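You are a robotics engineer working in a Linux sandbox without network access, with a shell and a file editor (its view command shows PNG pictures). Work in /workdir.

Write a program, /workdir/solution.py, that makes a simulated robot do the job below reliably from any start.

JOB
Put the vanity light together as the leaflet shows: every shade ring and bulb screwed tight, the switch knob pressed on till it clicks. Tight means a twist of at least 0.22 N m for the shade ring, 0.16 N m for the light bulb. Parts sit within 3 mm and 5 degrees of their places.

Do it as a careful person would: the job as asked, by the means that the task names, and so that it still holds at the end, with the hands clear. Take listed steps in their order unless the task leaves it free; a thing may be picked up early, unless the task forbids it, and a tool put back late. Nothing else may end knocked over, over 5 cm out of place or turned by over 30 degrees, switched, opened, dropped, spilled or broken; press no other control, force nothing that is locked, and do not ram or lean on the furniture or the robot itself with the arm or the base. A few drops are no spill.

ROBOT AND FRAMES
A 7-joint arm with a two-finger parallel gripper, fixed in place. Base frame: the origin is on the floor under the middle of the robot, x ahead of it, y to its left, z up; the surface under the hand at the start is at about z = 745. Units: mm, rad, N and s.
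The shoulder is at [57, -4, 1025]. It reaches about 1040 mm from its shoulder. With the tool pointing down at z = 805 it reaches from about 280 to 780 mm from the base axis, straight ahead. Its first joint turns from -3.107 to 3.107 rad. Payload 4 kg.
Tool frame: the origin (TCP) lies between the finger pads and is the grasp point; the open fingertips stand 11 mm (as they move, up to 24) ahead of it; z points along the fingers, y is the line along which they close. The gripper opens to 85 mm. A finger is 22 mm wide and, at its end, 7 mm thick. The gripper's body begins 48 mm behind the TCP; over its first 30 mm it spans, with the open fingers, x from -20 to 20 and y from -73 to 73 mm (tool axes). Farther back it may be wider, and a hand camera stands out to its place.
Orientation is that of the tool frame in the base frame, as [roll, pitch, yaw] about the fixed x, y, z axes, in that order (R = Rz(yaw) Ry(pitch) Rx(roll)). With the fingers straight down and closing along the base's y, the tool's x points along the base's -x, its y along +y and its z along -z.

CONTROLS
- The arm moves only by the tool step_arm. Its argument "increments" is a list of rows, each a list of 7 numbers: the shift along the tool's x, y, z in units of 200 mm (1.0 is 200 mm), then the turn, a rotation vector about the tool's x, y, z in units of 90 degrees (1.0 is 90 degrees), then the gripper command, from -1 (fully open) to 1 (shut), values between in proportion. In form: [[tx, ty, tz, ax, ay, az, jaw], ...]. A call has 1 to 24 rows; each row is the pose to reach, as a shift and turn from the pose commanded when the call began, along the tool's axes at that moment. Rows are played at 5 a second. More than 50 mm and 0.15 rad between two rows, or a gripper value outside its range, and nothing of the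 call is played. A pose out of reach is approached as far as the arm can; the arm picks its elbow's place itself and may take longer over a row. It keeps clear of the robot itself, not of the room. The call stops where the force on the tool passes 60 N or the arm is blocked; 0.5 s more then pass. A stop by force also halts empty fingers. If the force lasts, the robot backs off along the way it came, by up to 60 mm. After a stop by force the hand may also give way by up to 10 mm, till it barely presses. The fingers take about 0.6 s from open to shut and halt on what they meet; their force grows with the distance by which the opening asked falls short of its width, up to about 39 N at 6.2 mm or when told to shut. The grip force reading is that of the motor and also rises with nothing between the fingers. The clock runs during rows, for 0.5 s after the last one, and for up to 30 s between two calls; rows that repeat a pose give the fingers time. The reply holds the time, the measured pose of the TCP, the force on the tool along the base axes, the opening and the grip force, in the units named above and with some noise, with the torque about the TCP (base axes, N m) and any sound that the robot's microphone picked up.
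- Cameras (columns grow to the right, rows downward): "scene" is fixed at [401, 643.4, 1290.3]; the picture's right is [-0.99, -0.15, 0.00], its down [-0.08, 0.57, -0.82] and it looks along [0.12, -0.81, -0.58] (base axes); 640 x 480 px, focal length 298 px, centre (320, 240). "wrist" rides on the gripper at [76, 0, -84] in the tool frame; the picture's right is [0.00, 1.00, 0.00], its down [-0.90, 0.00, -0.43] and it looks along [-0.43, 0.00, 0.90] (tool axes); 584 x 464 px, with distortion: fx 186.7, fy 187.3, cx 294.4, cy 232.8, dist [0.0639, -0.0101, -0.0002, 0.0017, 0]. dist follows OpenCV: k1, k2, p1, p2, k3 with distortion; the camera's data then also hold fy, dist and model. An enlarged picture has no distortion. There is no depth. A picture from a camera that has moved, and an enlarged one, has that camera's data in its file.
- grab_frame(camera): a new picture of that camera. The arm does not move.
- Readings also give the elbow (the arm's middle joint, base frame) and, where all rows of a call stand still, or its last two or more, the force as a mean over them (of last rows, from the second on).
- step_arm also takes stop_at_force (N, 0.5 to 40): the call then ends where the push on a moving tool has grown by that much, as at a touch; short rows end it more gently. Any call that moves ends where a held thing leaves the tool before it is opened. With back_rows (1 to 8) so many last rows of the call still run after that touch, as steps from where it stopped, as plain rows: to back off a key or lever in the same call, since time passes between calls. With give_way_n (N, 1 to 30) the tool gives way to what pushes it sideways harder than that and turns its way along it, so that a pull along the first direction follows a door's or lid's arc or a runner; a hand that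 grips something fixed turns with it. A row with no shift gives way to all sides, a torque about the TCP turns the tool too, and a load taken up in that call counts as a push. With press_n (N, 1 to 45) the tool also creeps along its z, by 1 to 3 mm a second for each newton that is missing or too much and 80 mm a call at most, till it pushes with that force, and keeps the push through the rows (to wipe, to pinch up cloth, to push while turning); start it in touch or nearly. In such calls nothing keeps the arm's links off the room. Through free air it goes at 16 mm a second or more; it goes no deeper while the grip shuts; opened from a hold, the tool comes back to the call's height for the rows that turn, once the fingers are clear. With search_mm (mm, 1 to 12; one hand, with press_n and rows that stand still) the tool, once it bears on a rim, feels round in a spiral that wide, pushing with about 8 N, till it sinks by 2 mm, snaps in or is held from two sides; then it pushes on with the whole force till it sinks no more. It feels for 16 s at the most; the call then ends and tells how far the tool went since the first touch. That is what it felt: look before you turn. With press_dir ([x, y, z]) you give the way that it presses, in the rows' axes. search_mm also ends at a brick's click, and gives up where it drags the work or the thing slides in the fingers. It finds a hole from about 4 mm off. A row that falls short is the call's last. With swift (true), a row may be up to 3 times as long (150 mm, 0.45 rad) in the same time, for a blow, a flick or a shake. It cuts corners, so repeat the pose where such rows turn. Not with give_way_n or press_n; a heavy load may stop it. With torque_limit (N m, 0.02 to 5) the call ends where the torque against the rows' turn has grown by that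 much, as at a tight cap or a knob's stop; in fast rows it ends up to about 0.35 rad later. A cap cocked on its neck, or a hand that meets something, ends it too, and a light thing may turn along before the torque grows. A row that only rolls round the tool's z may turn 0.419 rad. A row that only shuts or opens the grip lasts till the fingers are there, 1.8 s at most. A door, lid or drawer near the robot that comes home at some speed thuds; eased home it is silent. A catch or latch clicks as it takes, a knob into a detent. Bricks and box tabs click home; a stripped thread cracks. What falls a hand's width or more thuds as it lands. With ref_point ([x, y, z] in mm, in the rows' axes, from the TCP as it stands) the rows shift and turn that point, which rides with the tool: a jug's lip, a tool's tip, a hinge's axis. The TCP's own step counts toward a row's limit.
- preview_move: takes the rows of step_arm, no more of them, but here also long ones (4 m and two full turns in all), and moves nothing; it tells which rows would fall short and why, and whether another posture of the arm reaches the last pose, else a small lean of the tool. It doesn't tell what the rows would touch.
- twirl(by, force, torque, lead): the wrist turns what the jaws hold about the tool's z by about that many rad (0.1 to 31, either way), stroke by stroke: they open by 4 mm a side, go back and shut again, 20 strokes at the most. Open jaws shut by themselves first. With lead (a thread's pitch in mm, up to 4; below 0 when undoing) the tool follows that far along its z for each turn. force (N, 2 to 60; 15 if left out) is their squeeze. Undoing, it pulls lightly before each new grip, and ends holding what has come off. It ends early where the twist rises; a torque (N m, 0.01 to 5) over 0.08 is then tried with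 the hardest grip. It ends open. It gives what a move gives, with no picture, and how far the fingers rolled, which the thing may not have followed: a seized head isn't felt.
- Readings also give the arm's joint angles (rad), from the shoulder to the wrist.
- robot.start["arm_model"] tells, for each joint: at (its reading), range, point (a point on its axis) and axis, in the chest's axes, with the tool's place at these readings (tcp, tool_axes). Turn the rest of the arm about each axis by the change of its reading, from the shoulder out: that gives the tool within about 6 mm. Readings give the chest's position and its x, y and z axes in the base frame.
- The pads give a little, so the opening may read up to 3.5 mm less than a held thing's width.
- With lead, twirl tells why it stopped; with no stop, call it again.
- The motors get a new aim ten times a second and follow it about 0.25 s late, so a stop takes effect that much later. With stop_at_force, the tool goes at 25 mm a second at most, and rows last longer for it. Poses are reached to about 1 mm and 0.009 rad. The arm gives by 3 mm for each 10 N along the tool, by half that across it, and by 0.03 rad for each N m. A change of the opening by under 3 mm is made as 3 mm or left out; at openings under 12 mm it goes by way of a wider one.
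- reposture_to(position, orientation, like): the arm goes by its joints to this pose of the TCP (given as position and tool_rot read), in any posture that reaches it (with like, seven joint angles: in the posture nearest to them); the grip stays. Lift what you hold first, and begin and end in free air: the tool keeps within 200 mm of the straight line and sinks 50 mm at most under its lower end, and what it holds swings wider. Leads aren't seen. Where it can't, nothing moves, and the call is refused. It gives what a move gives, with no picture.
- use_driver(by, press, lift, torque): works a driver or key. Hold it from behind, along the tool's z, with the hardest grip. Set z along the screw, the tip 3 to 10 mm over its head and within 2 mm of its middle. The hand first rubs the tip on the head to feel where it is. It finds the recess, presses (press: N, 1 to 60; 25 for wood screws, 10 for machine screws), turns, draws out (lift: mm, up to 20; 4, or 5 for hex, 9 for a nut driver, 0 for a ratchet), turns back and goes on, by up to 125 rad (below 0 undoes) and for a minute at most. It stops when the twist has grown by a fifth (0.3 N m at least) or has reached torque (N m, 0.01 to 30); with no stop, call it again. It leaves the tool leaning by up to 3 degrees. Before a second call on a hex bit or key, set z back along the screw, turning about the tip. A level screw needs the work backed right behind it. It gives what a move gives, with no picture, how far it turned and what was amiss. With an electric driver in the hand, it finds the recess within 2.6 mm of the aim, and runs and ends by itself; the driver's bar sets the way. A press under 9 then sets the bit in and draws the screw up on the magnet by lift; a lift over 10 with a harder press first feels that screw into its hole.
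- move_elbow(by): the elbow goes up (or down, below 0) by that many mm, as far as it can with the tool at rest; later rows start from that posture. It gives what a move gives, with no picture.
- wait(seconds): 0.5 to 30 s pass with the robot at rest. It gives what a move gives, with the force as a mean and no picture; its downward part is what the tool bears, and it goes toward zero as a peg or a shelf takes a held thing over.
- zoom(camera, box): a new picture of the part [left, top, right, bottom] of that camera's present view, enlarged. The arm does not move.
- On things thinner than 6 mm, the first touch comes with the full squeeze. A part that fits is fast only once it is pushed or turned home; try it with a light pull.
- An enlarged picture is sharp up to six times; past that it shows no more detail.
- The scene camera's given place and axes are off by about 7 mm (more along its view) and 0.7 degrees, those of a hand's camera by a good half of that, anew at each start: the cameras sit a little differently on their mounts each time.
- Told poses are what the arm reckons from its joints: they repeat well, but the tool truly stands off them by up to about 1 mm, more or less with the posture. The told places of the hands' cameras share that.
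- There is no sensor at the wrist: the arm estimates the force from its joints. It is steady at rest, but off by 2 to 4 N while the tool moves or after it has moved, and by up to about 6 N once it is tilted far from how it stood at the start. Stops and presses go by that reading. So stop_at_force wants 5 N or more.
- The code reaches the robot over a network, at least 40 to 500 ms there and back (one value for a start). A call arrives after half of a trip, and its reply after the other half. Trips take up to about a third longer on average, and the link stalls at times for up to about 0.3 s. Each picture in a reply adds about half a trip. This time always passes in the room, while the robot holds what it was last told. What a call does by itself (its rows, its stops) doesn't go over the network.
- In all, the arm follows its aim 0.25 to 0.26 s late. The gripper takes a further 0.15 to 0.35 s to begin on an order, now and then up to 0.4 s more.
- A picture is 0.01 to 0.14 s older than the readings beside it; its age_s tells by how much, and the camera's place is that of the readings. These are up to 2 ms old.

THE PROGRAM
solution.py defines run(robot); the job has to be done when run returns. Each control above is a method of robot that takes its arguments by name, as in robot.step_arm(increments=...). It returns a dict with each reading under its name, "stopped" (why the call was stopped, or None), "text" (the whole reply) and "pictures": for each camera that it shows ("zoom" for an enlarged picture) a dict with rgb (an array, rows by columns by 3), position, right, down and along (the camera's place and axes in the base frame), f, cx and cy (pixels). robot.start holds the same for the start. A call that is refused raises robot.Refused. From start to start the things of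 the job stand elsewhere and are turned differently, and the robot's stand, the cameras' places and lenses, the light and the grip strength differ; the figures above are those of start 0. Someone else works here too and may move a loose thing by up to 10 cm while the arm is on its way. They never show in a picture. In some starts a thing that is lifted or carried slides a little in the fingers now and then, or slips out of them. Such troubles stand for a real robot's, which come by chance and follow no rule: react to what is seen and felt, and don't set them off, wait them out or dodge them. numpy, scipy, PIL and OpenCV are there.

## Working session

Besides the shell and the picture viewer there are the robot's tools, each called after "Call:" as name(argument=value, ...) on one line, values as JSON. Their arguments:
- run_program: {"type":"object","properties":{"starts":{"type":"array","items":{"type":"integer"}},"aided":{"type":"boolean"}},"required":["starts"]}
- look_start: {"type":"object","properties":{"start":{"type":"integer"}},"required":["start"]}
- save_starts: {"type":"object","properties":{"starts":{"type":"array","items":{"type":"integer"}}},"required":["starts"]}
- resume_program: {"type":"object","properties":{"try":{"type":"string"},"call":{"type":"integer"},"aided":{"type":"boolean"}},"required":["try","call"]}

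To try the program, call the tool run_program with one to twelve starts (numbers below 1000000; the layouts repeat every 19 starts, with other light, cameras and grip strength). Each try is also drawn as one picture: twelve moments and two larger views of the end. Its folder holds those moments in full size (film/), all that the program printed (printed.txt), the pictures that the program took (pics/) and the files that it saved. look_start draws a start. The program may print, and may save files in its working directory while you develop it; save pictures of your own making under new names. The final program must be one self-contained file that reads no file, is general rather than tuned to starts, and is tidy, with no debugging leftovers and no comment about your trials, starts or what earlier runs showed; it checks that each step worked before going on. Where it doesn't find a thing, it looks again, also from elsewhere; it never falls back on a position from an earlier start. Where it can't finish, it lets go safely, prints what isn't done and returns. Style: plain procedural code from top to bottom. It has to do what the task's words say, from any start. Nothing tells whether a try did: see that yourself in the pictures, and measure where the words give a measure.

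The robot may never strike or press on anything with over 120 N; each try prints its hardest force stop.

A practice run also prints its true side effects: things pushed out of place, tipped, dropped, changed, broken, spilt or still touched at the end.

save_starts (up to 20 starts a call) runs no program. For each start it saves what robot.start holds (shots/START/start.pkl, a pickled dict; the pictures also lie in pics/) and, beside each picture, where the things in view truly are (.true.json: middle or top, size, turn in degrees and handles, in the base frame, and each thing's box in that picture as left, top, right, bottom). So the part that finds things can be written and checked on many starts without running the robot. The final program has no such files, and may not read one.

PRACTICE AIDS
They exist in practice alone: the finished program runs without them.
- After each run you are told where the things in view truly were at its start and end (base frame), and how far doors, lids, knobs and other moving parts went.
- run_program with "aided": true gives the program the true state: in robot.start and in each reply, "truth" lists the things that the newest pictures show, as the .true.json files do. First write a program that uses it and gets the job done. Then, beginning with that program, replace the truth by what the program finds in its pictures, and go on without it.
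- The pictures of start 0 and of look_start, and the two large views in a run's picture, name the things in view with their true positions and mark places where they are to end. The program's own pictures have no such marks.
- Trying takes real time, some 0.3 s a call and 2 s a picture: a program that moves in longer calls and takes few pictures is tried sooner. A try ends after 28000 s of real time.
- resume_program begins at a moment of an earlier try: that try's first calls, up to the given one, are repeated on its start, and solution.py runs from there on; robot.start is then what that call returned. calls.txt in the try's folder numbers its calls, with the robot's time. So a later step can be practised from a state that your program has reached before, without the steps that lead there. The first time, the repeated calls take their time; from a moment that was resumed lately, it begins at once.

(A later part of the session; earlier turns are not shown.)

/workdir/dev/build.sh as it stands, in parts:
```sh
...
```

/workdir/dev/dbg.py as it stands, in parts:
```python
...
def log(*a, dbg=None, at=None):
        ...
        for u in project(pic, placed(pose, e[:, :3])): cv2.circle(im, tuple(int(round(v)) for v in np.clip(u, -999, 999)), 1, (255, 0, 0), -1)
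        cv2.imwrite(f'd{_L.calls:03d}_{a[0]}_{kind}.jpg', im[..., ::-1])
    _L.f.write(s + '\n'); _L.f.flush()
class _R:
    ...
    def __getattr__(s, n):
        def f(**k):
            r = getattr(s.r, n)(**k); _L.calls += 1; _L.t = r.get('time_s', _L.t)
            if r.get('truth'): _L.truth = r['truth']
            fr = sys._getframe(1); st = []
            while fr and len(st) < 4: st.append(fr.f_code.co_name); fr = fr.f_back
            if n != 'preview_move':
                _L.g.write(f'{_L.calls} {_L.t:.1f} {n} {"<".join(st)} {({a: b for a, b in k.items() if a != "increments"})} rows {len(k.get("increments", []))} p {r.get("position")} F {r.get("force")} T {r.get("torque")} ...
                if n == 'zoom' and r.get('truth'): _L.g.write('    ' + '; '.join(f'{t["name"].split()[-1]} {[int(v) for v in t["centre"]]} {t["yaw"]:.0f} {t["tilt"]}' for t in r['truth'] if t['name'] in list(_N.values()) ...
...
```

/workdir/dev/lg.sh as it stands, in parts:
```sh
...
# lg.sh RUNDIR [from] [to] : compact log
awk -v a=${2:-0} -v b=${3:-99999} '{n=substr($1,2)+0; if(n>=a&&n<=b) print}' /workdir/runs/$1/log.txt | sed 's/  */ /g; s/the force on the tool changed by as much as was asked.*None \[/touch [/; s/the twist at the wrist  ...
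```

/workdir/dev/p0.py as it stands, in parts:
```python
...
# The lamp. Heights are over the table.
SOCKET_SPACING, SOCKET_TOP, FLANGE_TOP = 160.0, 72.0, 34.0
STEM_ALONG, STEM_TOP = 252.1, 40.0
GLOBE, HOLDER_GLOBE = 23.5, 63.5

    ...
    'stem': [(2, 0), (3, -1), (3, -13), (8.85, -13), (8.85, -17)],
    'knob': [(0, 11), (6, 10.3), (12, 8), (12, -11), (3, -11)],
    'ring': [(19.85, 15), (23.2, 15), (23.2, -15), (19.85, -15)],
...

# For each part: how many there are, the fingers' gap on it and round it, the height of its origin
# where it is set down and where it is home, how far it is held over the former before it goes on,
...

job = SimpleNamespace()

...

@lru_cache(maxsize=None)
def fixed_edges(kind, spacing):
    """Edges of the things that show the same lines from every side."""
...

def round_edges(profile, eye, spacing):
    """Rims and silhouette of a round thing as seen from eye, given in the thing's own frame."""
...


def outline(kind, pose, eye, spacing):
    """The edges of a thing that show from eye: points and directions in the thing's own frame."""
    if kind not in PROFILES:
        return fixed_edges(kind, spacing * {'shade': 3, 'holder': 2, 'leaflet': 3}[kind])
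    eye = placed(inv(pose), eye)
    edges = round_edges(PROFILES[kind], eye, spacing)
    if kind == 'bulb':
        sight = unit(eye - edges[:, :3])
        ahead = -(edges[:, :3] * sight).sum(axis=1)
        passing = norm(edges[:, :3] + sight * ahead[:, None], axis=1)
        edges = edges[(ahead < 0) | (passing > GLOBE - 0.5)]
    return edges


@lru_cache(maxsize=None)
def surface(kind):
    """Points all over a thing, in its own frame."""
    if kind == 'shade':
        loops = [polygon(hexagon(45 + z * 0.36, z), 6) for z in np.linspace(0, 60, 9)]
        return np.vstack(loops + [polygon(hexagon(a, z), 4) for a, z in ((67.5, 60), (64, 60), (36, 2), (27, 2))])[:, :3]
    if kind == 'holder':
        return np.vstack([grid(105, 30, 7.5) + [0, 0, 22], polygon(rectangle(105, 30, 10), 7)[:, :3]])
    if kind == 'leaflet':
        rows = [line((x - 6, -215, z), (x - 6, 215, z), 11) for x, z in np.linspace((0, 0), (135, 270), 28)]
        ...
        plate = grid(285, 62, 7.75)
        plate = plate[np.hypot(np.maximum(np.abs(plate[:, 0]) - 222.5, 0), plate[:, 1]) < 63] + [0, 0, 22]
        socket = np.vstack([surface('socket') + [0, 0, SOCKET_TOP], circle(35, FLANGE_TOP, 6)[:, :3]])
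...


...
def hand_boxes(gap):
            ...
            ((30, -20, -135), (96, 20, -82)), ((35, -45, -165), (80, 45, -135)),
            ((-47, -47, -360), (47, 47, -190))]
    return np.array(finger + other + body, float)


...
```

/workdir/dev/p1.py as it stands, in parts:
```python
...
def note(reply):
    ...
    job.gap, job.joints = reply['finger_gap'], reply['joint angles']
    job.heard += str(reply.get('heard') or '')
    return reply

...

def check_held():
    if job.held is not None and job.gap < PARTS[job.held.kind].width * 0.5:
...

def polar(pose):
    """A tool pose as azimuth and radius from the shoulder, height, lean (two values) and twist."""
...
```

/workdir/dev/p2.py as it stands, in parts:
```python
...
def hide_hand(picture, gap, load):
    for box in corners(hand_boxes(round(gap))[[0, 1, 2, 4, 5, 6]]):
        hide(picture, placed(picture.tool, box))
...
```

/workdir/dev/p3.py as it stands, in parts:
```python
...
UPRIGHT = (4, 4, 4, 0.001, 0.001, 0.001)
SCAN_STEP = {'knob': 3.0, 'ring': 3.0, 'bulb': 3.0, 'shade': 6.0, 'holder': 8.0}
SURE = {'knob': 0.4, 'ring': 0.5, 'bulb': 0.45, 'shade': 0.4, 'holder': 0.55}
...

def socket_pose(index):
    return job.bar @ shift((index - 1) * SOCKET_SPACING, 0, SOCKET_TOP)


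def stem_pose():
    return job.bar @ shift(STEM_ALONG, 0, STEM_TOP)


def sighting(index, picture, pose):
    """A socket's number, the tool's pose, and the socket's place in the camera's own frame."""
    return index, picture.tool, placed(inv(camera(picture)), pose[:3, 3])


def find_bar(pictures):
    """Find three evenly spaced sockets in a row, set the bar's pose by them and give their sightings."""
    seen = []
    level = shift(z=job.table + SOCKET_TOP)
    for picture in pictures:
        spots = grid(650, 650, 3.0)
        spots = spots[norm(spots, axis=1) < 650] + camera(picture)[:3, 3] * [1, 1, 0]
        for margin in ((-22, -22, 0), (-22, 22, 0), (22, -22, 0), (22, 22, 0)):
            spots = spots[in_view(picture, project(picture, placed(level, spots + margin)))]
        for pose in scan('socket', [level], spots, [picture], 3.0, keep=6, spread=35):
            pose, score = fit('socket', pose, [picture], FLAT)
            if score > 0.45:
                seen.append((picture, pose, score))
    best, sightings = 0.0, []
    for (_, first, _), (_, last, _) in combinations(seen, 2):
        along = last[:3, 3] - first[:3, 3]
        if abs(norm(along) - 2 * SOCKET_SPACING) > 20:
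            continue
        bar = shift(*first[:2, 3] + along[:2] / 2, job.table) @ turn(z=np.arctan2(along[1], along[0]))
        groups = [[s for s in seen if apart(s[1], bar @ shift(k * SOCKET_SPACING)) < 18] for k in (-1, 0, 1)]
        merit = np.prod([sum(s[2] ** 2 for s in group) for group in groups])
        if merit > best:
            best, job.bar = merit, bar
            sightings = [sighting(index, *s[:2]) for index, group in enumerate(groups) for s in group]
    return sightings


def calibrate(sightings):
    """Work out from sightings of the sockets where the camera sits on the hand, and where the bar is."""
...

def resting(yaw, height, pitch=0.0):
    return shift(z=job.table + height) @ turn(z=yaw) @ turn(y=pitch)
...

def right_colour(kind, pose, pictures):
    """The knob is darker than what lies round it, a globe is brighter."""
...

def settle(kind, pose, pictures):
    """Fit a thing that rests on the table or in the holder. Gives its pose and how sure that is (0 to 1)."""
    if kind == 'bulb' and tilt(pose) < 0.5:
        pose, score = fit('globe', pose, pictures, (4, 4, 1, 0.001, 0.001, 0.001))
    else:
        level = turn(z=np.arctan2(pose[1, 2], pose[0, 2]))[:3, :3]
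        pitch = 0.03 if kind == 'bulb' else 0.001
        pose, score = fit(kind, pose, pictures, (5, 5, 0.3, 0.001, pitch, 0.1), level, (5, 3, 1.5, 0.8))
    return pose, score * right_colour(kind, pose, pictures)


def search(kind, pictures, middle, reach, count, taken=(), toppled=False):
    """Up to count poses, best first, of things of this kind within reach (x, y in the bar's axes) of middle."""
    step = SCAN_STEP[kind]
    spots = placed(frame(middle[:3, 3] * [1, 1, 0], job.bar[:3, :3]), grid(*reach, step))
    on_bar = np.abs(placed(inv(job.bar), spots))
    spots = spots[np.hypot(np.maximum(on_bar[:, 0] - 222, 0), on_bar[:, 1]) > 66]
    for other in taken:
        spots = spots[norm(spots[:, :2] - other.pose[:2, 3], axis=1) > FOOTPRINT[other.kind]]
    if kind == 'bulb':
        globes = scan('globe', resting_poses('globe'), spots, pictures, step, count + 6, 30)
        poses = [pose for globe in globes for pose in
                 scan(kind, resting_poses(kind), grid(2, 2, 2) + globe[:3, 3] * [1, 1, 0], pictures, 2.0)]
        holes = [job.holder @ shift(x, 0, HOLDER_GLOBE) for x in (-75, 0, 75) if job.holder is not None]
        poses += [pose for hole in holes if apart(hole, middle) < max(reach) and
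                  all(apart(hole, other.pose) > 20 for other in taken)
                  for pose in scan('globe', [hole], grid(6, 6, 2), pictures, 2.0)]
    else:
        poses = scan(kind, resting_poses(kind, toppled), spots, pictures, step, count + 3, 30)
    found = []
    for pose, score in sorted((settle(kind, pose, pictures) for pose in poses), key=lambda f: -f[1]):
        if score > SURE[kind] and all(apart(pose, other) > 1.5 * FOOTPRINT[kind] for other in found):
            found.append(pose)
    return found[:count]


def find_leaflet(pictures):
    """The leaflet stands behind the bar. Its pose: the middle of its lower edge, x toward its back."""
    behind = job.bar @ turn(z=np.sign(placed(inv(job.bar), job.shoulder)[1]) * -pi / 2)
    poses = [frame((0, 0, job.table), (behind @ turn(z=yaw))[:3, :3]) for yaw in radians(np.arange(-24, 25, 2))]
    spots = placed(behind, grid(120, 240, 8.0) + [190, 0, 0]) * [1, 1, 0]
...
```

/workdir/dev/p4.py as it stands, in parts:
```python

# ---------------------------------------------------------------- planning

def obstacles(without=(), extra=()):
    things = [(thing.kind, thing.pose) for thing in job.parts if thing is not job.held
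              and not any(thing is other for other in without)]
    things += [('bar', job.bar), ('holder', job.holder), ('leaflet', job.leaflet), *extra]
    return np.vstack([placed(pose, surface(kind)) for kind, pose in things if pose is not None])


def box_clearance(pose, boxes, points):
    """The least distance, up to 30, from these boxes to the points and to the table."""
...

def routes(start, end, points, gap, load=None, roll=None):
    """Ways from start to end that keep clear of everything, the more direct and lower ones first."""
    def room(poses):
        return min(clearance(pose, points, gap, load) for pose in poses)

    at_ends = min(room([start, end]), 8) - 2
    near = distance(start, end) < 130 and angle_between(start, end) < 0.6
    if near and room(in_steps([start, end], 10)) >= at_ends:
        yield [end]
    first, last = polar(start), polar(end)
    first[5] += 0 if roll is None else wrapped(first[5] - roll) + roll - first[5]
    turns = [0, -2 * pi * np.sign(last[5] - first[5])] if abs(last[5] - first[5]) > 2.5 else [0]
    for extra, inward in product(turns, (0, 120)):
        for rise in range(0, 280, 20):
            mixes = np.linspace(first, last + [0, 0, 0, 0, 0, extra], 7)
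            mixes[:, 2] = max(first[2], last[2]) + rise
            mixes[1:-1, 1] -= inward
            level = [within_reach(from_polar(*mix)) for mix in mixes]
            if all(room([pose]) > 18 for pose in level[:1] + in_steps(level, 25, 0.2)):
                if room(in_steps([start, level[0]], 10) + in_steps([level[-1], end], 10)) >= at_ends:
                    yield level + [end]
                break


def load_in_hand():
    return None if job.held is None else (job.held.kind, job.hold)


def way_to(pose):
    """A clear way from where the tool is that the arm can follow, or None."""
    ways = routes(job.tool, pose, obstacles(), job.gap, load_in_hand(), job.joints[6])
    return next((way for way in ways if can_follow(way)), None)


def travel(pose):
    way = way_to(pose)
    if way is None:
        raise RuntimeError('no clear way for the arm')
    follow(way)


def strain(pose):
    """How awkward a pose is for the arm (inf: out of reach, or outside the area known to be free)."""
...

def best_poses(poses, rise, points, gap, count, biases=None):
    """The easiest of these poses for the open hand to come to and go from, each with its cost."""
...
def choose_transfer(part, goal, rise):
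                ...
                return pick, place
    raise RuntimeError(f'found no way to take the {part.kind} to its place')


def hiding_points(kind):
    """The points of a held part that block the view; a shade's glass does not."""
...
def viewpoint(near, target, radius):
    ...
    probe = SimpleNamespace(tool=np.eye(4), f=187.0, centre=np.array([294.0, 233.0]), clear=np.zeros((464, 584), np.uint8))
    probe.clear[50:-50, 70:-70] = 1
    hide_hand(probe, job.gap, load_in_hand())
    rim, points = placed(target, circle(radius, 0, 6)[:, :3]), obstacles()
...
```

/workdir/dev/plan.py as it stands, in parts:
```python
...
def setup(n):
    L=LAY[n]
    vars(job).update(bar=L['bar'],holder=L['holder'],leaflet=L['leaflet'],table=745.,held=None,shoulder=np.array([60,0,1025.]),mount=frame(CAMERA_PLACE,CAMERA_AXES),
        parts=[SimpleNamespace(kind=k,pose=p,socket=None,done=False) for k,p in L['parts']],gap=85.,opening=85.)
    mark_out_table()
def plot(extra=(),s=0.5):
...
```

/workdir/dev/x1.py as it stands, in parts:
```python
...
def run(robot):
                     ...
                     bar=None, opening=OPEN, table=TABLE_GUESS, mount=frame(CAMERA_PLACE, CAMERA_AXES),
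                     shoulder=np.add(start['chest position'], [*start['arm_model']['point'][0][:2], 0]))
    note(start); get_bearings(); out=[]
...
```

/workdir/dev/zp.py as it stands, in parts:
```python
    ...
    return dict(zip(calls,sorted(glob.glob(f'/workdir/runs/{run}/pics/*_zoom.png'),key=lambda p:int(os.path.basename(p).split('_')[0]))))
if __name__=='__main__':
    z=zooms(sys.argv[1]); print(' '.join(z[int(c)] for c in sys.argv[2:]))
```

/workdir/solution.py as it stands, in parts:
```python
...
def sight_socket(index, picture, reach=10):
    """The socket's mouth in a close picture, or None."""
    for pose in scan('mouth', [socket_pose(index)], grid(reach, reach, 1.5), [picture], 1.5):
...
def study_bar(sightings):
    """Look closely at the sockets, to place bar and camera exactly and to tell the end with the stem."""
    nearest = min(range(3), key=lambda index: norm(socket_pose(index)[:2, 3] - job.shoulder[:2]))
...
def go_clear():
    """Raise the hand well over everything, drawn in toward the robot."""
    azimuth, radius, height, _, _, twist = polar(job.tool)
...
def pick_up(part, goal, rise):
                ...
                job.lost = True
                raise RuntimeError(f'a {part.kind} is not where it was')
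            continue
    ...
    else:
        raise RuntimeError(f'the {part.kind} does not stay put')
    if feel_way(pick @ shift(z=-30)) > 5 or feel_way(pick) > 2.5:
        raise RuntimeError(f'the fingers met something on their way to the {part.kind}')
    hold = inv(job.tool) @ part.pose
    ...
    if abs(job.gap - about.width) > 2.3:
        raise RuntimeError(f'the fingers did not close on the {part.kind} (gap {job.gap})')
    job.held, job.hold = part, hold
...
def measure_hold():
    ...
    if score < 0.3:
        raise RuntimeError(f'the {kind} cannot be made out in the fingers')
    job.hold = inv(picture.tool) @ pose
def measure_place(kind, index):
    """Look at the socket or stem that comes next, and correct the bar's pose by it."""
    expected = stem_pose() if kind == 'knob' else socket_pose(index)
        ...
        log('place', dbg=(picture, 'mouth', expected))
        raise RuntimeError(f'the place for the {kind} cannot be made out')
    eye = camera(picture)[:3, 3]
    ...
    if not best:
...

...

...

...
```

View /workdir/v/a.jpg

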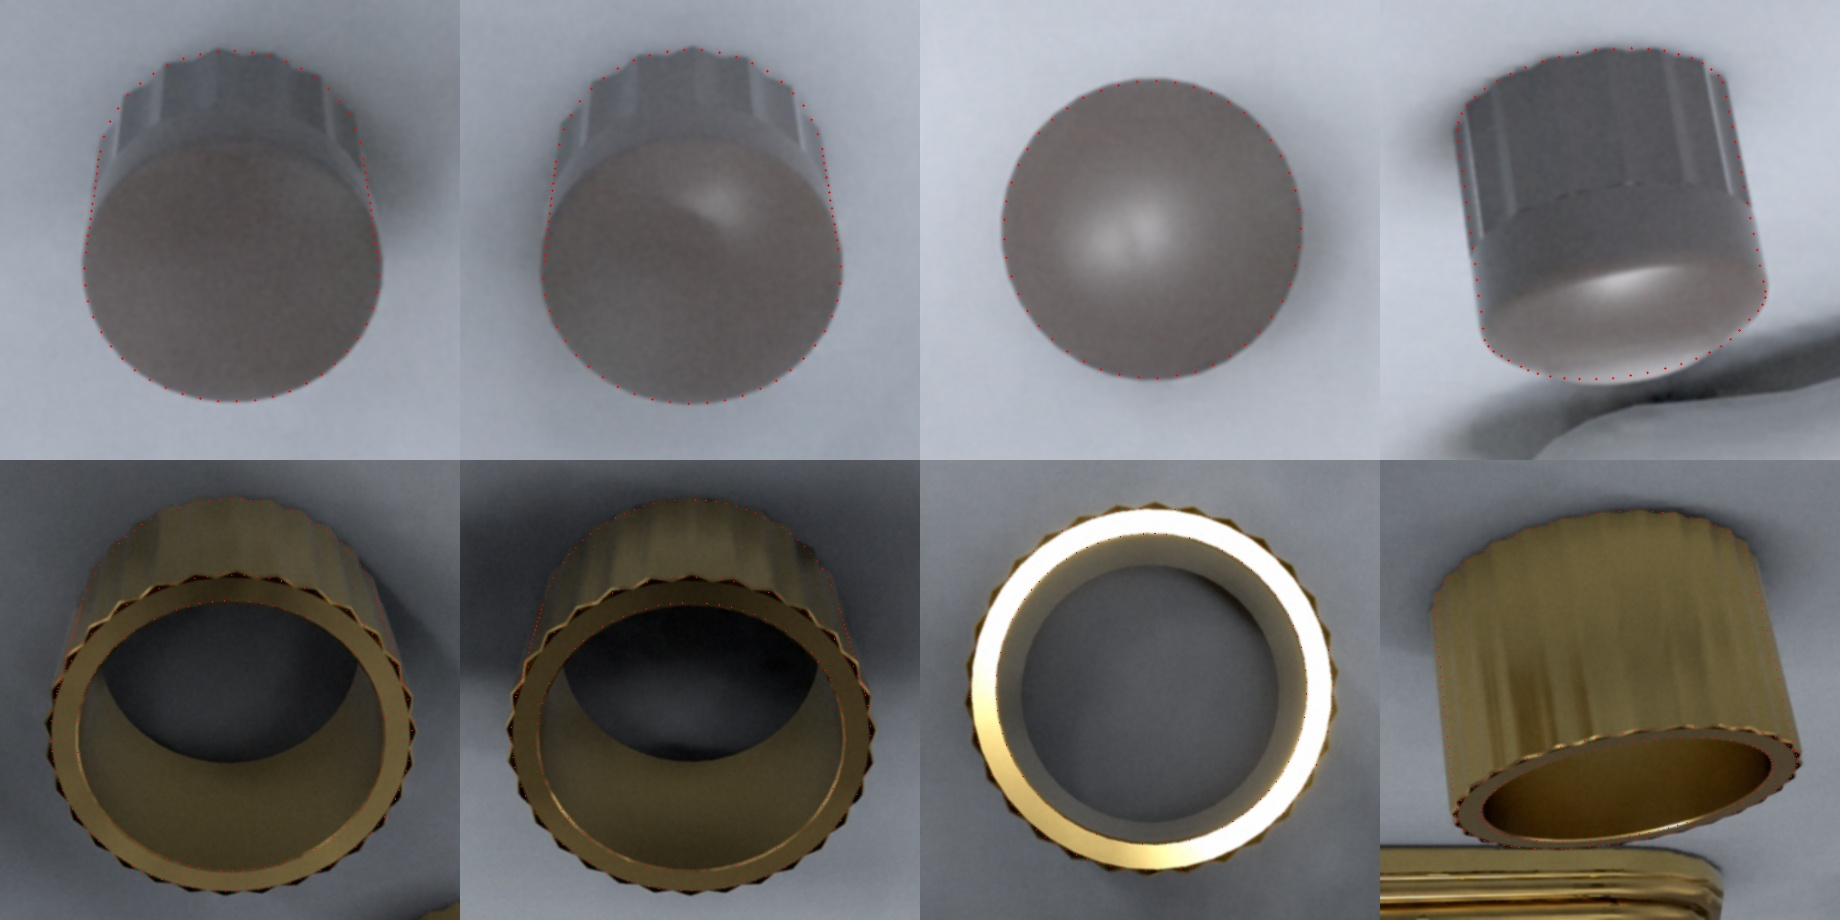

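```bash
cd /workdir/dev; mkdir -p old1; cp p?.py old1/; python3 - <<'E'
def edit(p,pairs):
    s=open(p).read()
    for a,b in pairs:
        if isinstance(a,tuple):
            i=s.index(a[0]); j=s.index(a[1],i) if a[1] else len(s); s=s[:i]+b+s[j:]
        else:
            assert s.count(a)==1,(p,a,s.count(a)); s=s.replace(a,b)
    open(p,'w').write(s)
open('ed.py','w').write('''def edit(p,pairs):
    p='/workdir/dev/'+p; s=open(p).read()
    for a,b in pairs:
        if isinstance(a,tuple):
            i=s.index(a[0]); j=s.index(a[1],i) if a[1] else len(s); s=s[:i]+b+s[j:]
        else:
            assert s.count(a)==1,(p,a,s.count(a)); s=s.replace(a,b)
    open(p,'w').write(s)
''')
edit('p0.py',[
("    'knob': [(0, 11), (6, 10.3), (12, 8), (12, -11), (3, -11)],","    'knob': [(0, 11), (5, 10.8), (9.7, 9.8), (11.9, 7.8), (11.65, -11), (3, -11)],"),
(("# For each part: how many","job = SimpleNamespace()"),'''# The parts, in the leaflet's order.
#   width, opening: the fingers' gap on the part, and round it
#   set_at, home: the height of its origin where it is set on the lamp, and where it is fast
#   rise, leeway: how far over set_at it is held before it goes on, and may stop yet count as on
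#   pitch, torque, turn_at: its thread, the twist to tighten it with, the height over its origin to turn it at
PARTS = {
    'knob': SimpleNamespace(count=1, width=23.6, opening=36.0, set_at=39.4, home=38.0, rise=20.0, leeway=4.0),
    'shade': SimpleNamespace(count=3, width=2.9, opening=20.0, set_at=34.0, home=34.0, rise=48.0, leeway=15.0),
    'ring': SimpleNamespace(count=3, width=47.0, opening=58.0, set_at=61.0, home=52.0, rise=35.0, leeway=9.0,
                            pitch=3.0, torque=0.45, turn_at=22.0),
    'bulb': SimpleNamespace(count=3, width=46.4, opening=56.0, set_at=119.0, home=108.0, rise=21.0, leeway=3.5,
                            pitch=3.63, torque=0.38, turn_at=2.0),
}
THREAD_TURNS = 3

'''),
("SOCKET_SPACING, SOCKET_TOP, FLANGE_TOP = 160.0, 72.0, 34.0","SOCKET_SPACING, SOCKET_TOP, FLANGE_TOP, PLATE_TOP = 160.0, 72.0, 34.0, 22.0"),
("GLOBE, HOLDER_GLOBE = 23.5, 63.5","GLOBE, HOLDER_TOP, HOLDER_GLOBE = 23.5, 22.0, 63.5"),
(("@lru_cache(maxsize=None)\ndef fixed_edges","def round_edges"),'''def seen_through(radius, height, other_height, eye, spacing):
    """The part of a bore's rim that shows from eye within its other rim."""
    rim = circle(radius, height, spacing)
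    crossing = rim[:, :2] + (eye[:2] - rim[:, :2]) * (other_height - height) / (eye[2] - height)
    return rim[norm(crossing, axis=1) < radius]


def shade_edges(eye, spacing):
    """Both sides of the rods round a shade's rim, and its floor with the hole."""
    rods = polygon(hexagon(65.4, 59.3), 3 * spacing)
    beside = np.column_stack([1.9 * unit(np.cross(rods[:, 3:], eye - rods[:, :3])), 0 * rods[:, 3:]])
    return np.vstack([rods + beside, rods - beside, polygon(hexagon(44, 2.4), 5 * spacing),
                      seen_through(20, 0, 2.4, eye, spacing), seen_through(20, 2.4, 0, eye, spacing)])


'''),
(("def outline(","@lru_cache(maxsize=None)\ndef surface"),'''def outline(kind, pose, eye, spacing):
    """The edges of a thing that show from eye: points and directions in the thing's own frame."""
    eye = placed(inv(pose), eye)
    if kind == 'leaflet':
        return polygon(LEAFLET_FACE, 3 * spacing)
    if kind == 'holder':
        holes = [circle(14.2, HOLDER_TOP, 2 * spacing) + [x, 0, 0, 0, 0, 0] for x in (-75, 0, 75)]
        return np.vstack(holes + [polygon(rectangle(105, 30, HOLDER_TOP), 2 * spacing)])
    if kind == 'shade':
        return shade_edges(eye, spacing)
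    edges = round_edges(PROFILES[kind], eye, spacing)
    if kind == 'ring' and abs(eye[2]) > 16:
        near_end = np.copysign(15, eye[2])
        edges = np.vstack([edges, seen_through(19.85, -near_end, near_end, eye, spacing)])
    if kind == 'bulb':
        sight = unit(eye - edges[:, :3])
        ahead = -(edges[:, :3] * sight).sum(axis=1)
        passing = norm(edges[:, :3] + sight * ahead[:, None], axis=1)
        edges = edges[(ahead < 0) | (passing > GLOBE - 0.5)]
    return edges


'''),
("grid(105, 30, 7.5) + [0, 0, 22]","grid(105, 30, 5) + [0, 0, HOLDER_TOP]"),
("        plate = plate[np.hypot(np.maximum(np.abs(plate[:, 0]) - 222.5, 0), plate[:, 1]) < 63] + [0, 0, 22]","        plate = plate[off_plate(plate) < 1] + [0, 0, PLATE_TOP]"),
("@lru_cache(maxsize=None)\ndef surface",'''def off_plate(points):
    """How far points, given in the bar's frame, lie outside the edge of its plate."""
    return np.hypot(np.maximum(np.abs(points[..., 0]) - 222.5, 0), points[..., 1]) - 62


@lru_cache(maxsize=None)
def surface'''),
("((-47, -47, -360), (47, 47, -190))]","((-47, -47, -360), (47, 47, -190)), ((-20, -45, -84), (20, 45, -47))]"),
])
edit('p2.py',[("[[0, 1, 2, 4, 5, 6]]","[[0, 1, 2, 4, 5, 6, 13]]")])
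edit('p1.py',[
("    job.heard += str(reply.get('heard') or '')\n","    job.clicked = job.clicked or 'snap' in str(reply.get('heard'))\n"),
(("def check_held","def polar"),'''def play(poses, **options):
    """Go through these poses in one call, and see that what is held is still there."""
    reply = note(job.robot.step_arm(increments=rows_to(poses), **options))
    part = job.held
    if part is not None and 'left the tool' in str(reply['stopped']):
        note(job.robot.wait(seconds=1.5))
    if part is not None and job.gap < PARTS[part.kind].width * 0.6:
        job.held, part.pose, part.lost, part.fell = None, job.tool @ job.hold, True, True
        raise RuntimeError(f'the {part.kind} slipped out of the fingers')
    return reply


def follow(poses, stride=35.0):
    """Move through free air along these poses, and come to rest."""
    steps = in_steps([job.tool] + poses, stride) + poses[-1:] * 2
    for first in range(0, len(steps), 22):
        rows = steps[first:first + 22]
        stopped = play(rows)['stopped']
        if not stopped and (4 < distance(job.tool, rows[-1]) < 30 or 0.02 < angle_between(job.tool, rows[-1]) < 0.1):
            stopped = play(in_steps([job.tool, rows[-1]], stride) + rows[-1:])['stopped']
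        if stopped or distance(job.tool, rows[-1]) > 8 or angle_between(job.tool, rows[-1]) > 0.03:
            raise RuntimeError(f'the arm did not get where it should ({stopped})')


def feel_way(pose, force=8.0):
    """Move straight to the pose, but stop at a touch. Tells how far short the tool ended."""
    play(in_steps([job.tool, pose], max(2.0, distance(job.tool, pose) / 22)), stop_at_force=force)
    return distance(job.tool, pose)


def set_fingers(opening):
    job.opening = opening
    play([job.tool] * 4)


def can_follow(poses):
    try:
        return 'would fall short' not in job.robot.preview_move(increments=rows_to(poses))
    except job.robot.Refused:
        return False


'''),
])
edit('p3.py',[
(("def socket_pose","def calibrate"),'''def socket_pose(index):
    return job.bar @ shift((index - 1) * SOCKET_SPACING, 0, SOCKET_TOP)


def stem_pose():
    return job.bar @ shift(STEM_ALONG, 0, STEM_TOP)


def place_pose(kind, index, height):
    """The pose of a part on its socket or stem, with its origin at this height over the table."""
    return job.bar @ shift(STEM_ALONG if kind == 'knob' else (index - 1) * SOCKET_SPACING, 0, height)


def on_lamp(kind):
    """The numbers of the places that hold a part of this kind."""
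    return [part.socket for part in job.parts if part.kind == kind and part.socket is not None]


def move_bar(pose):
    for part in job.parts:
        if part.socket is not None:
            part.pose = pose @ inv(job.bar) @ part.pose
    job.bar = pose


def sighting(index, picture, pose):
    """A socket's number, the tool's pose, and the socket's place in the camera's own frame."""
    return index, picture.tool, placed(inv(camera(picture)), pose[:3, 3])


def find_bar(pictures):
    """Find three evenly spaced sockets, or the bulbs in them. Gives the bar's pose and the sightings."""
    marks = [('socket', SOCKET_TOP)] + ([('globe', PARTS['bulb'].home)] if on_lamp('bulb') else [])
    seen = []
    for picture, (kind, height) in product(pictures, marks):
        level, spots = shift(z=job.table + height), grid(650, 650, 3.0)
        spots = spots[norm(spots, axis=1) < 650] + camera(picture)[:3, 3] * [1, 1, 0]
        for margin in rectangle(22, 22, 0):
            spots = spots[in_view(picture, project(picture, placed(level, spots + margin)))]
        for pose in scan(kind, [level], spots, [picture], 3.0, keep=6, spread=35):
            pose, score = fit(kind, pose, [picture], FLAT)
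            if score > 0.45:
                seen.append((picture, pose, score))
    best, bar, sightings = 0.0, None, []
    for (_, first, _), (_, last, _) in combinations(seen, 2):
        along = last[:3, 3] - first[:3, 3]
        if abs(norm(along) - 2 * SOCKET_SPACING) > 20:
            continue
        pose = shift(*first[:2, 3] + along[:2] / 2, job.table) @ turn(z=np.arctan2(along[1], along[0]))
        groups = [[s for s in seen if apart(s[1], pose @ shift(k * SOCKET_SPACING)) < 18] for k in (-1, 0, 1)]
        merit = np.prod([sum(s[2] ** 2 for s in group) for group in groups])
        if merit > best:
            best, bar = merit, pose
            sightings = [sighting(index, *s[:2]) for index, group in enumerate(groups) for s in group]
    return bar, sightings


def track_bar(pictures):
    """Correct the bar's pose by its sockets, or the bulbs in them. Tells whether it is about where it was."""
    seen = {}
    for index in range(3):
        kind, expected = 'mouth', socket_pose(index)
        if index in on_lamp('bulb'):
            kind, expected = 'globe', place_pose('bulb', index, PARTS['bulb'].home)
        for pose in scan(kind, [expected], grid(20, 20, 2), pictures, 2.0):
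            pose, score = fit(kind, pose, pictures, FLAT)
            if score > 0.5:
                seen[index] = pose[:2, 3]
    log('track', sorted(seen))
    if len(seen) < 2:
        return False
    along, middle = np.polyfit((np.array(list(seen)) - 1) * SOCKET_SPACING, list(seen.values()), 1)
    pose = shift(*middle, job.table) @ turn(z=np.arctan2(along[1], along[0]))
    log('   bar', pose[:2, 3] - job.bar[:2, 3], np.degrees(heading(inv(job.bar) @ pose)), norm(along) * 100)
    if abs(norm(along) - 1) > 0.025:
        return False
    move_bar(pose)
    return True


'''),
(("def resting(","def right_colour"),'''def support(points):
    """Height over the table of what lies under these points: the bar's plate, the holder or the table."""
    heights = PLATE_TOP * (off_plate(placed(inv(job.bar), points)) < 0)
    if not job.holder.lost:
        heights = heights + HOLDER_TOP * (np.abs(placed(inv(job.holder.pose), points)[..., :2]) < (105, 30)).all(axis=-1)
    return heights


def resting(kind, yaw, lying=False):
    """A thing at rest on the table's origin. A bulb that does not lie stands in the holder."""
    if kind == 'bulb':
        height, pitch = (GLOBE, radians(78)) if lying else (HOLDER_GLOBE - HOLDER_TOP, 0)
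    elif kind in PROFILES:
        height, pitch = (np.max(PROFILES[kind], axis=0)[0], pi / 2) if lying else (PROFILES[kind][0][1], 0)
    else:
        height, pitch = 0, 0
    return shift(z=job.table + height) @ turn(z=yaw) @ turn(y=pitch)


def is_lying(pose):
    return tilt(pose) > 0.8


def at_rest(kind, pose):
    """The resting pose that is nearest to this one."""
    yaw = np.arctan2(pose[1, 2], pose[0, 2]) if is_lying(pose) else heading(pose)
    return shift(*pose[:2, 3], support(pose[:3, 3]) * (kind != 'holder')) @ resting(kind, yaw, is_lying(pose))


def resting_poses(kind, lying=False):
    """The different ways in which a thing can rest on the table's origin."""
    yaws = {'shade': range(0, 60, 10), 'holder': range(0, 180, 9)}.get(kind, [0])
    if lying:
        yaws = {'bulb': range(0, 360, 10), 'ring': range(0, 180, 15), 'knob': range(0, 360, 15)}[kind]
    return [resting(kind, yaw, lying) for yaw in radians(yaws)]


'''),
(("def settle(","def find_leaflet"),'''def settle(kind, pose, pictures):
    """Fit a thing that rests about here. Gives its pose and how sure that is (0 to 1)."""
    pose = at_rest(kind, pose)
    if kind == 'bulb' and not is_lying(pose):
        pose, score = fit('globe', pose, pictures, (4, 4, 1, 0.001, 0.001, 0.001))
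    else:
        pitch = 0.03 if kind == 'bulb' else 0.001
        pose, score = fit(kind, pose, pictures, (5, 5, 0.3, 0.001, pitch, 0.1), turn(z=heading(pose))[:3, :3], (5, 3, 1.5, 0.8))
    return pose, score * right_colour(kind, pose, pictures)


def open_spots(thing, middle, reach):
    """Places within reach (in the bar's axes) of middle where a thing may rest, with their heights."""
    spots = placed(frame(middle[:3, 3] * [1, 1, 0], job.bar[:3, :3]), grid(*reach, SCAN_STEP[thing.kind]))
    if job.leaflet is not None:
        behind, across, _ = placed(inv(job.leaflet), spots).T
        spots = spots[(behind < 5) | (np.abs(across) > 210)]
    for other in job.parts:
        if other is not thing and not other.lost and thing.kind != 'holder':
            spots = spots[norm(spots[:, :2] - other.pose[:2, 3], axis=1) > FOOTPRINT[other.kind]]
    spots[:, 2] = support(spots) * (thing.kind != 'holder')
    return spots if thing.fell else spots[spots[:, 2] == 0]


def search(thing, pictures, middle, reach, count=1):
    """Up to count poses, best first, of things like this one that are not yet accounted for."""
    kind, step, spots = thing.kind, SCAN_STEP[thing.kind], open_spots(thing, middle, reach)
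    if kind == 'bulb':
        globes = scan('globe', [resting(kind, 0, True)], spots, pictures, step, count + 6, 30)
        poses = [pose for globe in globes for pose in
                 scan(kind, resting_poses(kind, True), grid(2, 2, 2) + globe[:3, 3] - [0, 0, job.table + GLOBE], pictures, 2.0)]
        holes = [] if job.holder.lost else [job.holder.pose @ shift(x, 0, HOLDER_GLOBE) for x in (-75, 0, 75)]
        taken = [other.pose for other in job.parts if other is not thing and not other.lost]
        poses += [pose for hole in holes if apart(hole, middle) < max(reach) and all(apart(hole, t) > 20 for t in taken)
                  for pose in scan('globe', [hole], grid(6, 6, 2), pictures, 2.0)]
    else:
        poses = scan(kind, resting_poses(kind), spots, pictures, step, count + 3, 30)
        if thing.fell and kind != 'shade':
            poses += scan(kind, resting_poses(kind, True), spots, pictures, step, count + 3, 30)
    found = []
    for pose, score in sorted((settle(kind, pose, pictures) for pose in poses), key=lambda f: -f[1]):
        log('   candidate', kind, round(score, 2), pose[:3, 3].round(), round(tilt(pose), 1)) if score > 0.35 and count == 1 else None
        if score > SURE[kind] and all(apart(pose, other) > 1.5 * FOOTPRINT[kind] for other in found):
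            found.append(pose)
    return found[:count]


def confirm(thing, pictures):
    """Tell whether a loose thing is still where it was, and correct its pose if so."""
    pose, score = settle(thing.kind, thing.pose, pictures)
    log('confirm', thing.kind, round(score, 2), pose[:3, 3] - thing.pose[:3, 3], at=(thing.kind, pose))
    if score > SURE[thing.kind]:
        thing.pose = pose
    return score > SURE[thing.kind]


def relocate(thing, pictures, reach):
    """Find a loose thing within reach of where it was last. Tells whether it is there."""
    for pose in search(thing, pictures, thing.pose, (reach, reach)):
        log('relocate', thing.kind, pose[:3, 3] - thing.pose[:3, 3], at=(thing.kind, pose))
        thing.pose, thing.lost = pose, False
        return True
    return False


'''),
])
edit('p4.py',[
(("def obstacles","def box_clearance"),'''def obstacles(without=(), extra=()):
    things = [(thing.kind, thing.pose) for thing in job.parts + [job.holder]
              if not thing.lost and not any(thing is other for other in [job.held, *without])]
    things += [('bar', job.bar), ('leaflet', job.leaflet), *extra]
    return np.vstack([placed(pose, surface(kind)) for kind, pose in things if pose is not None])


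'''),
(("def routes","def strain"),'''def routes(start, end, points, gap, load=None, roll=None):
    """Ways from start to end that keep clear of everything, the more direct and lower ones first."""
    def clear(poses, room):
        return all(clearance(pose, points, gap, load) >= room for pose in poses)

    leaving, arriving = (min(clearance(pose, points, gap, load), 8) for pose in (start, end))
    if arriving < 1:
        return
    near = distance(start, end) < 130 and angle_between(start, end) < 0.6
    if near and clear(in_steps([start, end], 10), max(min(leaving, arriving) - 2, 0.5)):
        yield [end]
    first, last = polar(start), polar(end)
    first[5] += 0 if roll is None else wrapped(first[5] - roll) + roll - first[5]
    turns = [0, -2 * pi * np.sign(last[5] - first[5])] if abs(last[5] - first[5]) > 2.5 else [0]
    lowest = max(min(first[2], last[2]), job.table + 130 * (load is None))
    for extra, inward, upright in product(turns, (0, 120), (False, True)):
        for height in np.arange(lowest, job.table + 440, 20):
            mixes = np.linspace(first, last + [0, 0, 0, 0, 0, extra], 7)
            mixes[:, 2] = np.maximum(mixes[:, 2], height)
            mixes[1:-1, 1] -= inward
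            mixes[2:-2, 3:5] *= not upright
            level = [within_reach(from_polar(*mix)) for mix in mixes]
            if clear(level, 18) and clear(in_steps(level, 25, 0.2), 18):
                if (clear(in_steps([start, level[0]], 10), leaving - 3)
                        and clear(in_steps([level[-1], end], 10), max(arriving - 3, 0.5))):
                    yield level + [end]
                break


def load_in_hand():
    return None if job.held is None else (job.held.kind, job.hold)


def way_to(pose, onward=()):
    """A clear way to the pose that the arm can follow, and go on from through further poses; or None."""
    ways = routes(job.tool, pose, obstacles(), job.gap, load_in_hand(), job.joints[6])
    return next((way for way in ways if can_follow([*way, *onward])), None)


def travel(pose, onward=()):
    way = way_to(pose, onward)
    if way is None:
        raise RuntimeError('no clear way for the arm')
    follow(way)


'''),
(("def best_poses","def hiding_points"),'''def best_poses(poses, rise, points, gap, count, biases=0):
    """The easiest of these poses for the open hand to come to and go from, each with its cost."""
    boxes = hand_boxes(round(gap)).copy()
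    boxes[:, 0, 2] -= 50
    extremes = corners(hand_boxes(round(gap))).reshape(-1, 3)
    costs = biases + np.array([strain(pose) if (extremes @ pose[2, :3]).min() + pose[2, 3] > job.table + 3 else np.inf
                               for pose in poses])
    found = []
    for index in np.argsort(costs)[:np.isfinite(costs).sum()]:
        pose = poses[index]
        if len(found) >= count and costs[index] > sorted(f[0] for f in found)[count - 1]:
            break
        if all(250 < norm(wrist(other)) < 733 for other in (pose @ shift(z=-30), shift(z=rise) @ pose)):
            room = box_clearance(pose, boxes, points)
            if room > 2:
                found.append((costs[index] + (max(8 - room, 0) / 4) ** 2, pose))
    return sorted(found, key=lambda f: f[0])[:count]


@lru_cache(maxsize=None)
def holds(kind):
    """The ways to hold a part: (cost, the tool's pose in the part's frame)."""
    if kind == 'shade':
        wall = shift(0, 65.5, 60) @ turn(x=radians(-20))
        return [(abs(lean) + 0.02 * abs(along), wall @ shift(along, 0, -18) @ turn(y=lean) @ DOWN @ turn(z=flip) @ shift(z=-10))
                for lean in radians([0, 15, -15, 30, -30, 42, -42, 52, -52, 60, -60])
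                for along in {0, -6 * round(lean)} for flip in (0, pi)]
    if kind == 'bulb':
        # Leaning below 0, the globe hides the bulb's base from the camera.
        return [(2.0 * (lean < 0) + 2 * abs(skew) + 1.2 * (depth > 6), turn(y=lean) @ turn(x=skew) @ DOWN @ shift(z=-depth))
                for lean in radians([0, *range(9, 85, 10), *range(-29, -85, -10)])
                for skew in radians([0, 16, -16]) for depth in (6, 14.5)]
    height, depth = {'knob': (7, 11), 'ring': (7, 12.5)}[kind]
    leans = radians([0, 5, -5, 12, -12, 20, -20, 30, -30, 45, -45, 60, -60])
    return ([(1.5 * abs(lean), shift(z=height) @ turn(y=lean) @ DOWN @ shift(z=-depth)) for lean in leans]
            + [(2.5, shift(z=2) @ turn(y=lean) @ DOWN @ shift(aside, 0, -18.5)) for lean in radians([45, -45]) for aside in (-5, 5)])


def spun(kind, pose, hold):
    """The tool's poses for one hold on a part, for all turns of the part that look alike."""
    count = 6 if kind == 'shade' else 24
    ends = [pose, pose @ turn(x=pi)] if kind == 'ring' else [pose]
    return [end @ turn(z=2 * pi * k / count) @ hold for end in ends for k in range(count)]


def transfers(part, goal, rise, now=None, then=None):
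    """(cost, hold, tool pose to take the part, tool pose to put it at the goal), cheapest first."""
    now = obstacles() if now is None else now
    then = obstacles([part]) if then is None else then
    opening, options = PARTS[part.kind].opening, []
    for cost, hold in holds(part.kind):
        cost += sum(1.5 for tried in part.tried if angle_between(hold, tried) < 0.3)
        picks = best_poses(spun(part.kind, part.pose, hold), 25, now, opening, 2)
        places = best_poses(spun(part.kind, goal, hold), rise, then, opening, 3) if picks else []
        options += [(cost + a + b + 0.1 * abs(polar(pick)[5] - polar(place)[5]), hold, pick, place)
                    for (a, pick), (b, place) in product(picks, places)]
    return sorted(options, key=lambda option: option[0])


def backed_off(pick):
    return within_reach(pick @ shift(z=-85))


def choose_transfer(part, goal, rise):
    """The cheapest transfer whose whole way the arm can follow: (way there, hold, pick, place), or None."""
    approaches = {}
    for _, hold, pick, place in transfers(part, goal, rise)[:60]:
        load, lifted = (part.kind, inv(pick) @ part.pose), shift(z=25) @ pick
        if id(pick) not in approaches:
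            approaches[id(pick)] = way_to(backed_off(pick), [pick, lifted])
        there = approaches[id(pick)]
        if there is not None:
            for carry in routes(lifted, shift(z=rise) @ place, obstacles([part]), PARTS[part.kind].width, load):
                if can_follow(there + [pick, lifted] + carry + [place]):
                    return there, hold, pick, place
    return None


'''),
("    probe.clear[50:-50, 70:-70] = 1\n","    probe.clear[50:330, 70:-70] = 1\n"),
])
E
cat > p5.py <<'E'


# ---------------------------------------------------------------- looking round

def loose_parts(kind=None):
    return [part for part in job.parts
            if part.socket is None and not part.lost and part is not job.held and kind in (None, part.kind)]


def go_clear():
    """Raise the hand well over everything, drawn in toward the robot."""
    azimuth, radius, height, _, _, twist = polar(job.tool)
    high = from_polar(azimuth, np.clip(radius, 380, 500), max(height, job.table + 300), twist=np.clip(twist, -2, 2))
    way = way_to(high)
    if way is None:
        follow([within_reach(shift(z=max(job.table + 300 - height, 0)) @ job.tool)])
        reposture(high)
    else:
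        follow(way)


def survey():
    """Pictures of the whole table from high up; each survey takes them from other places than the last."""
    sideways, height = ((0, 385), (16, 340), (-16, 400))[job.surveys % 3]
    job.surveys += 1
    azimuths = radians(np.arange(-50, 83, 33) + sideways)
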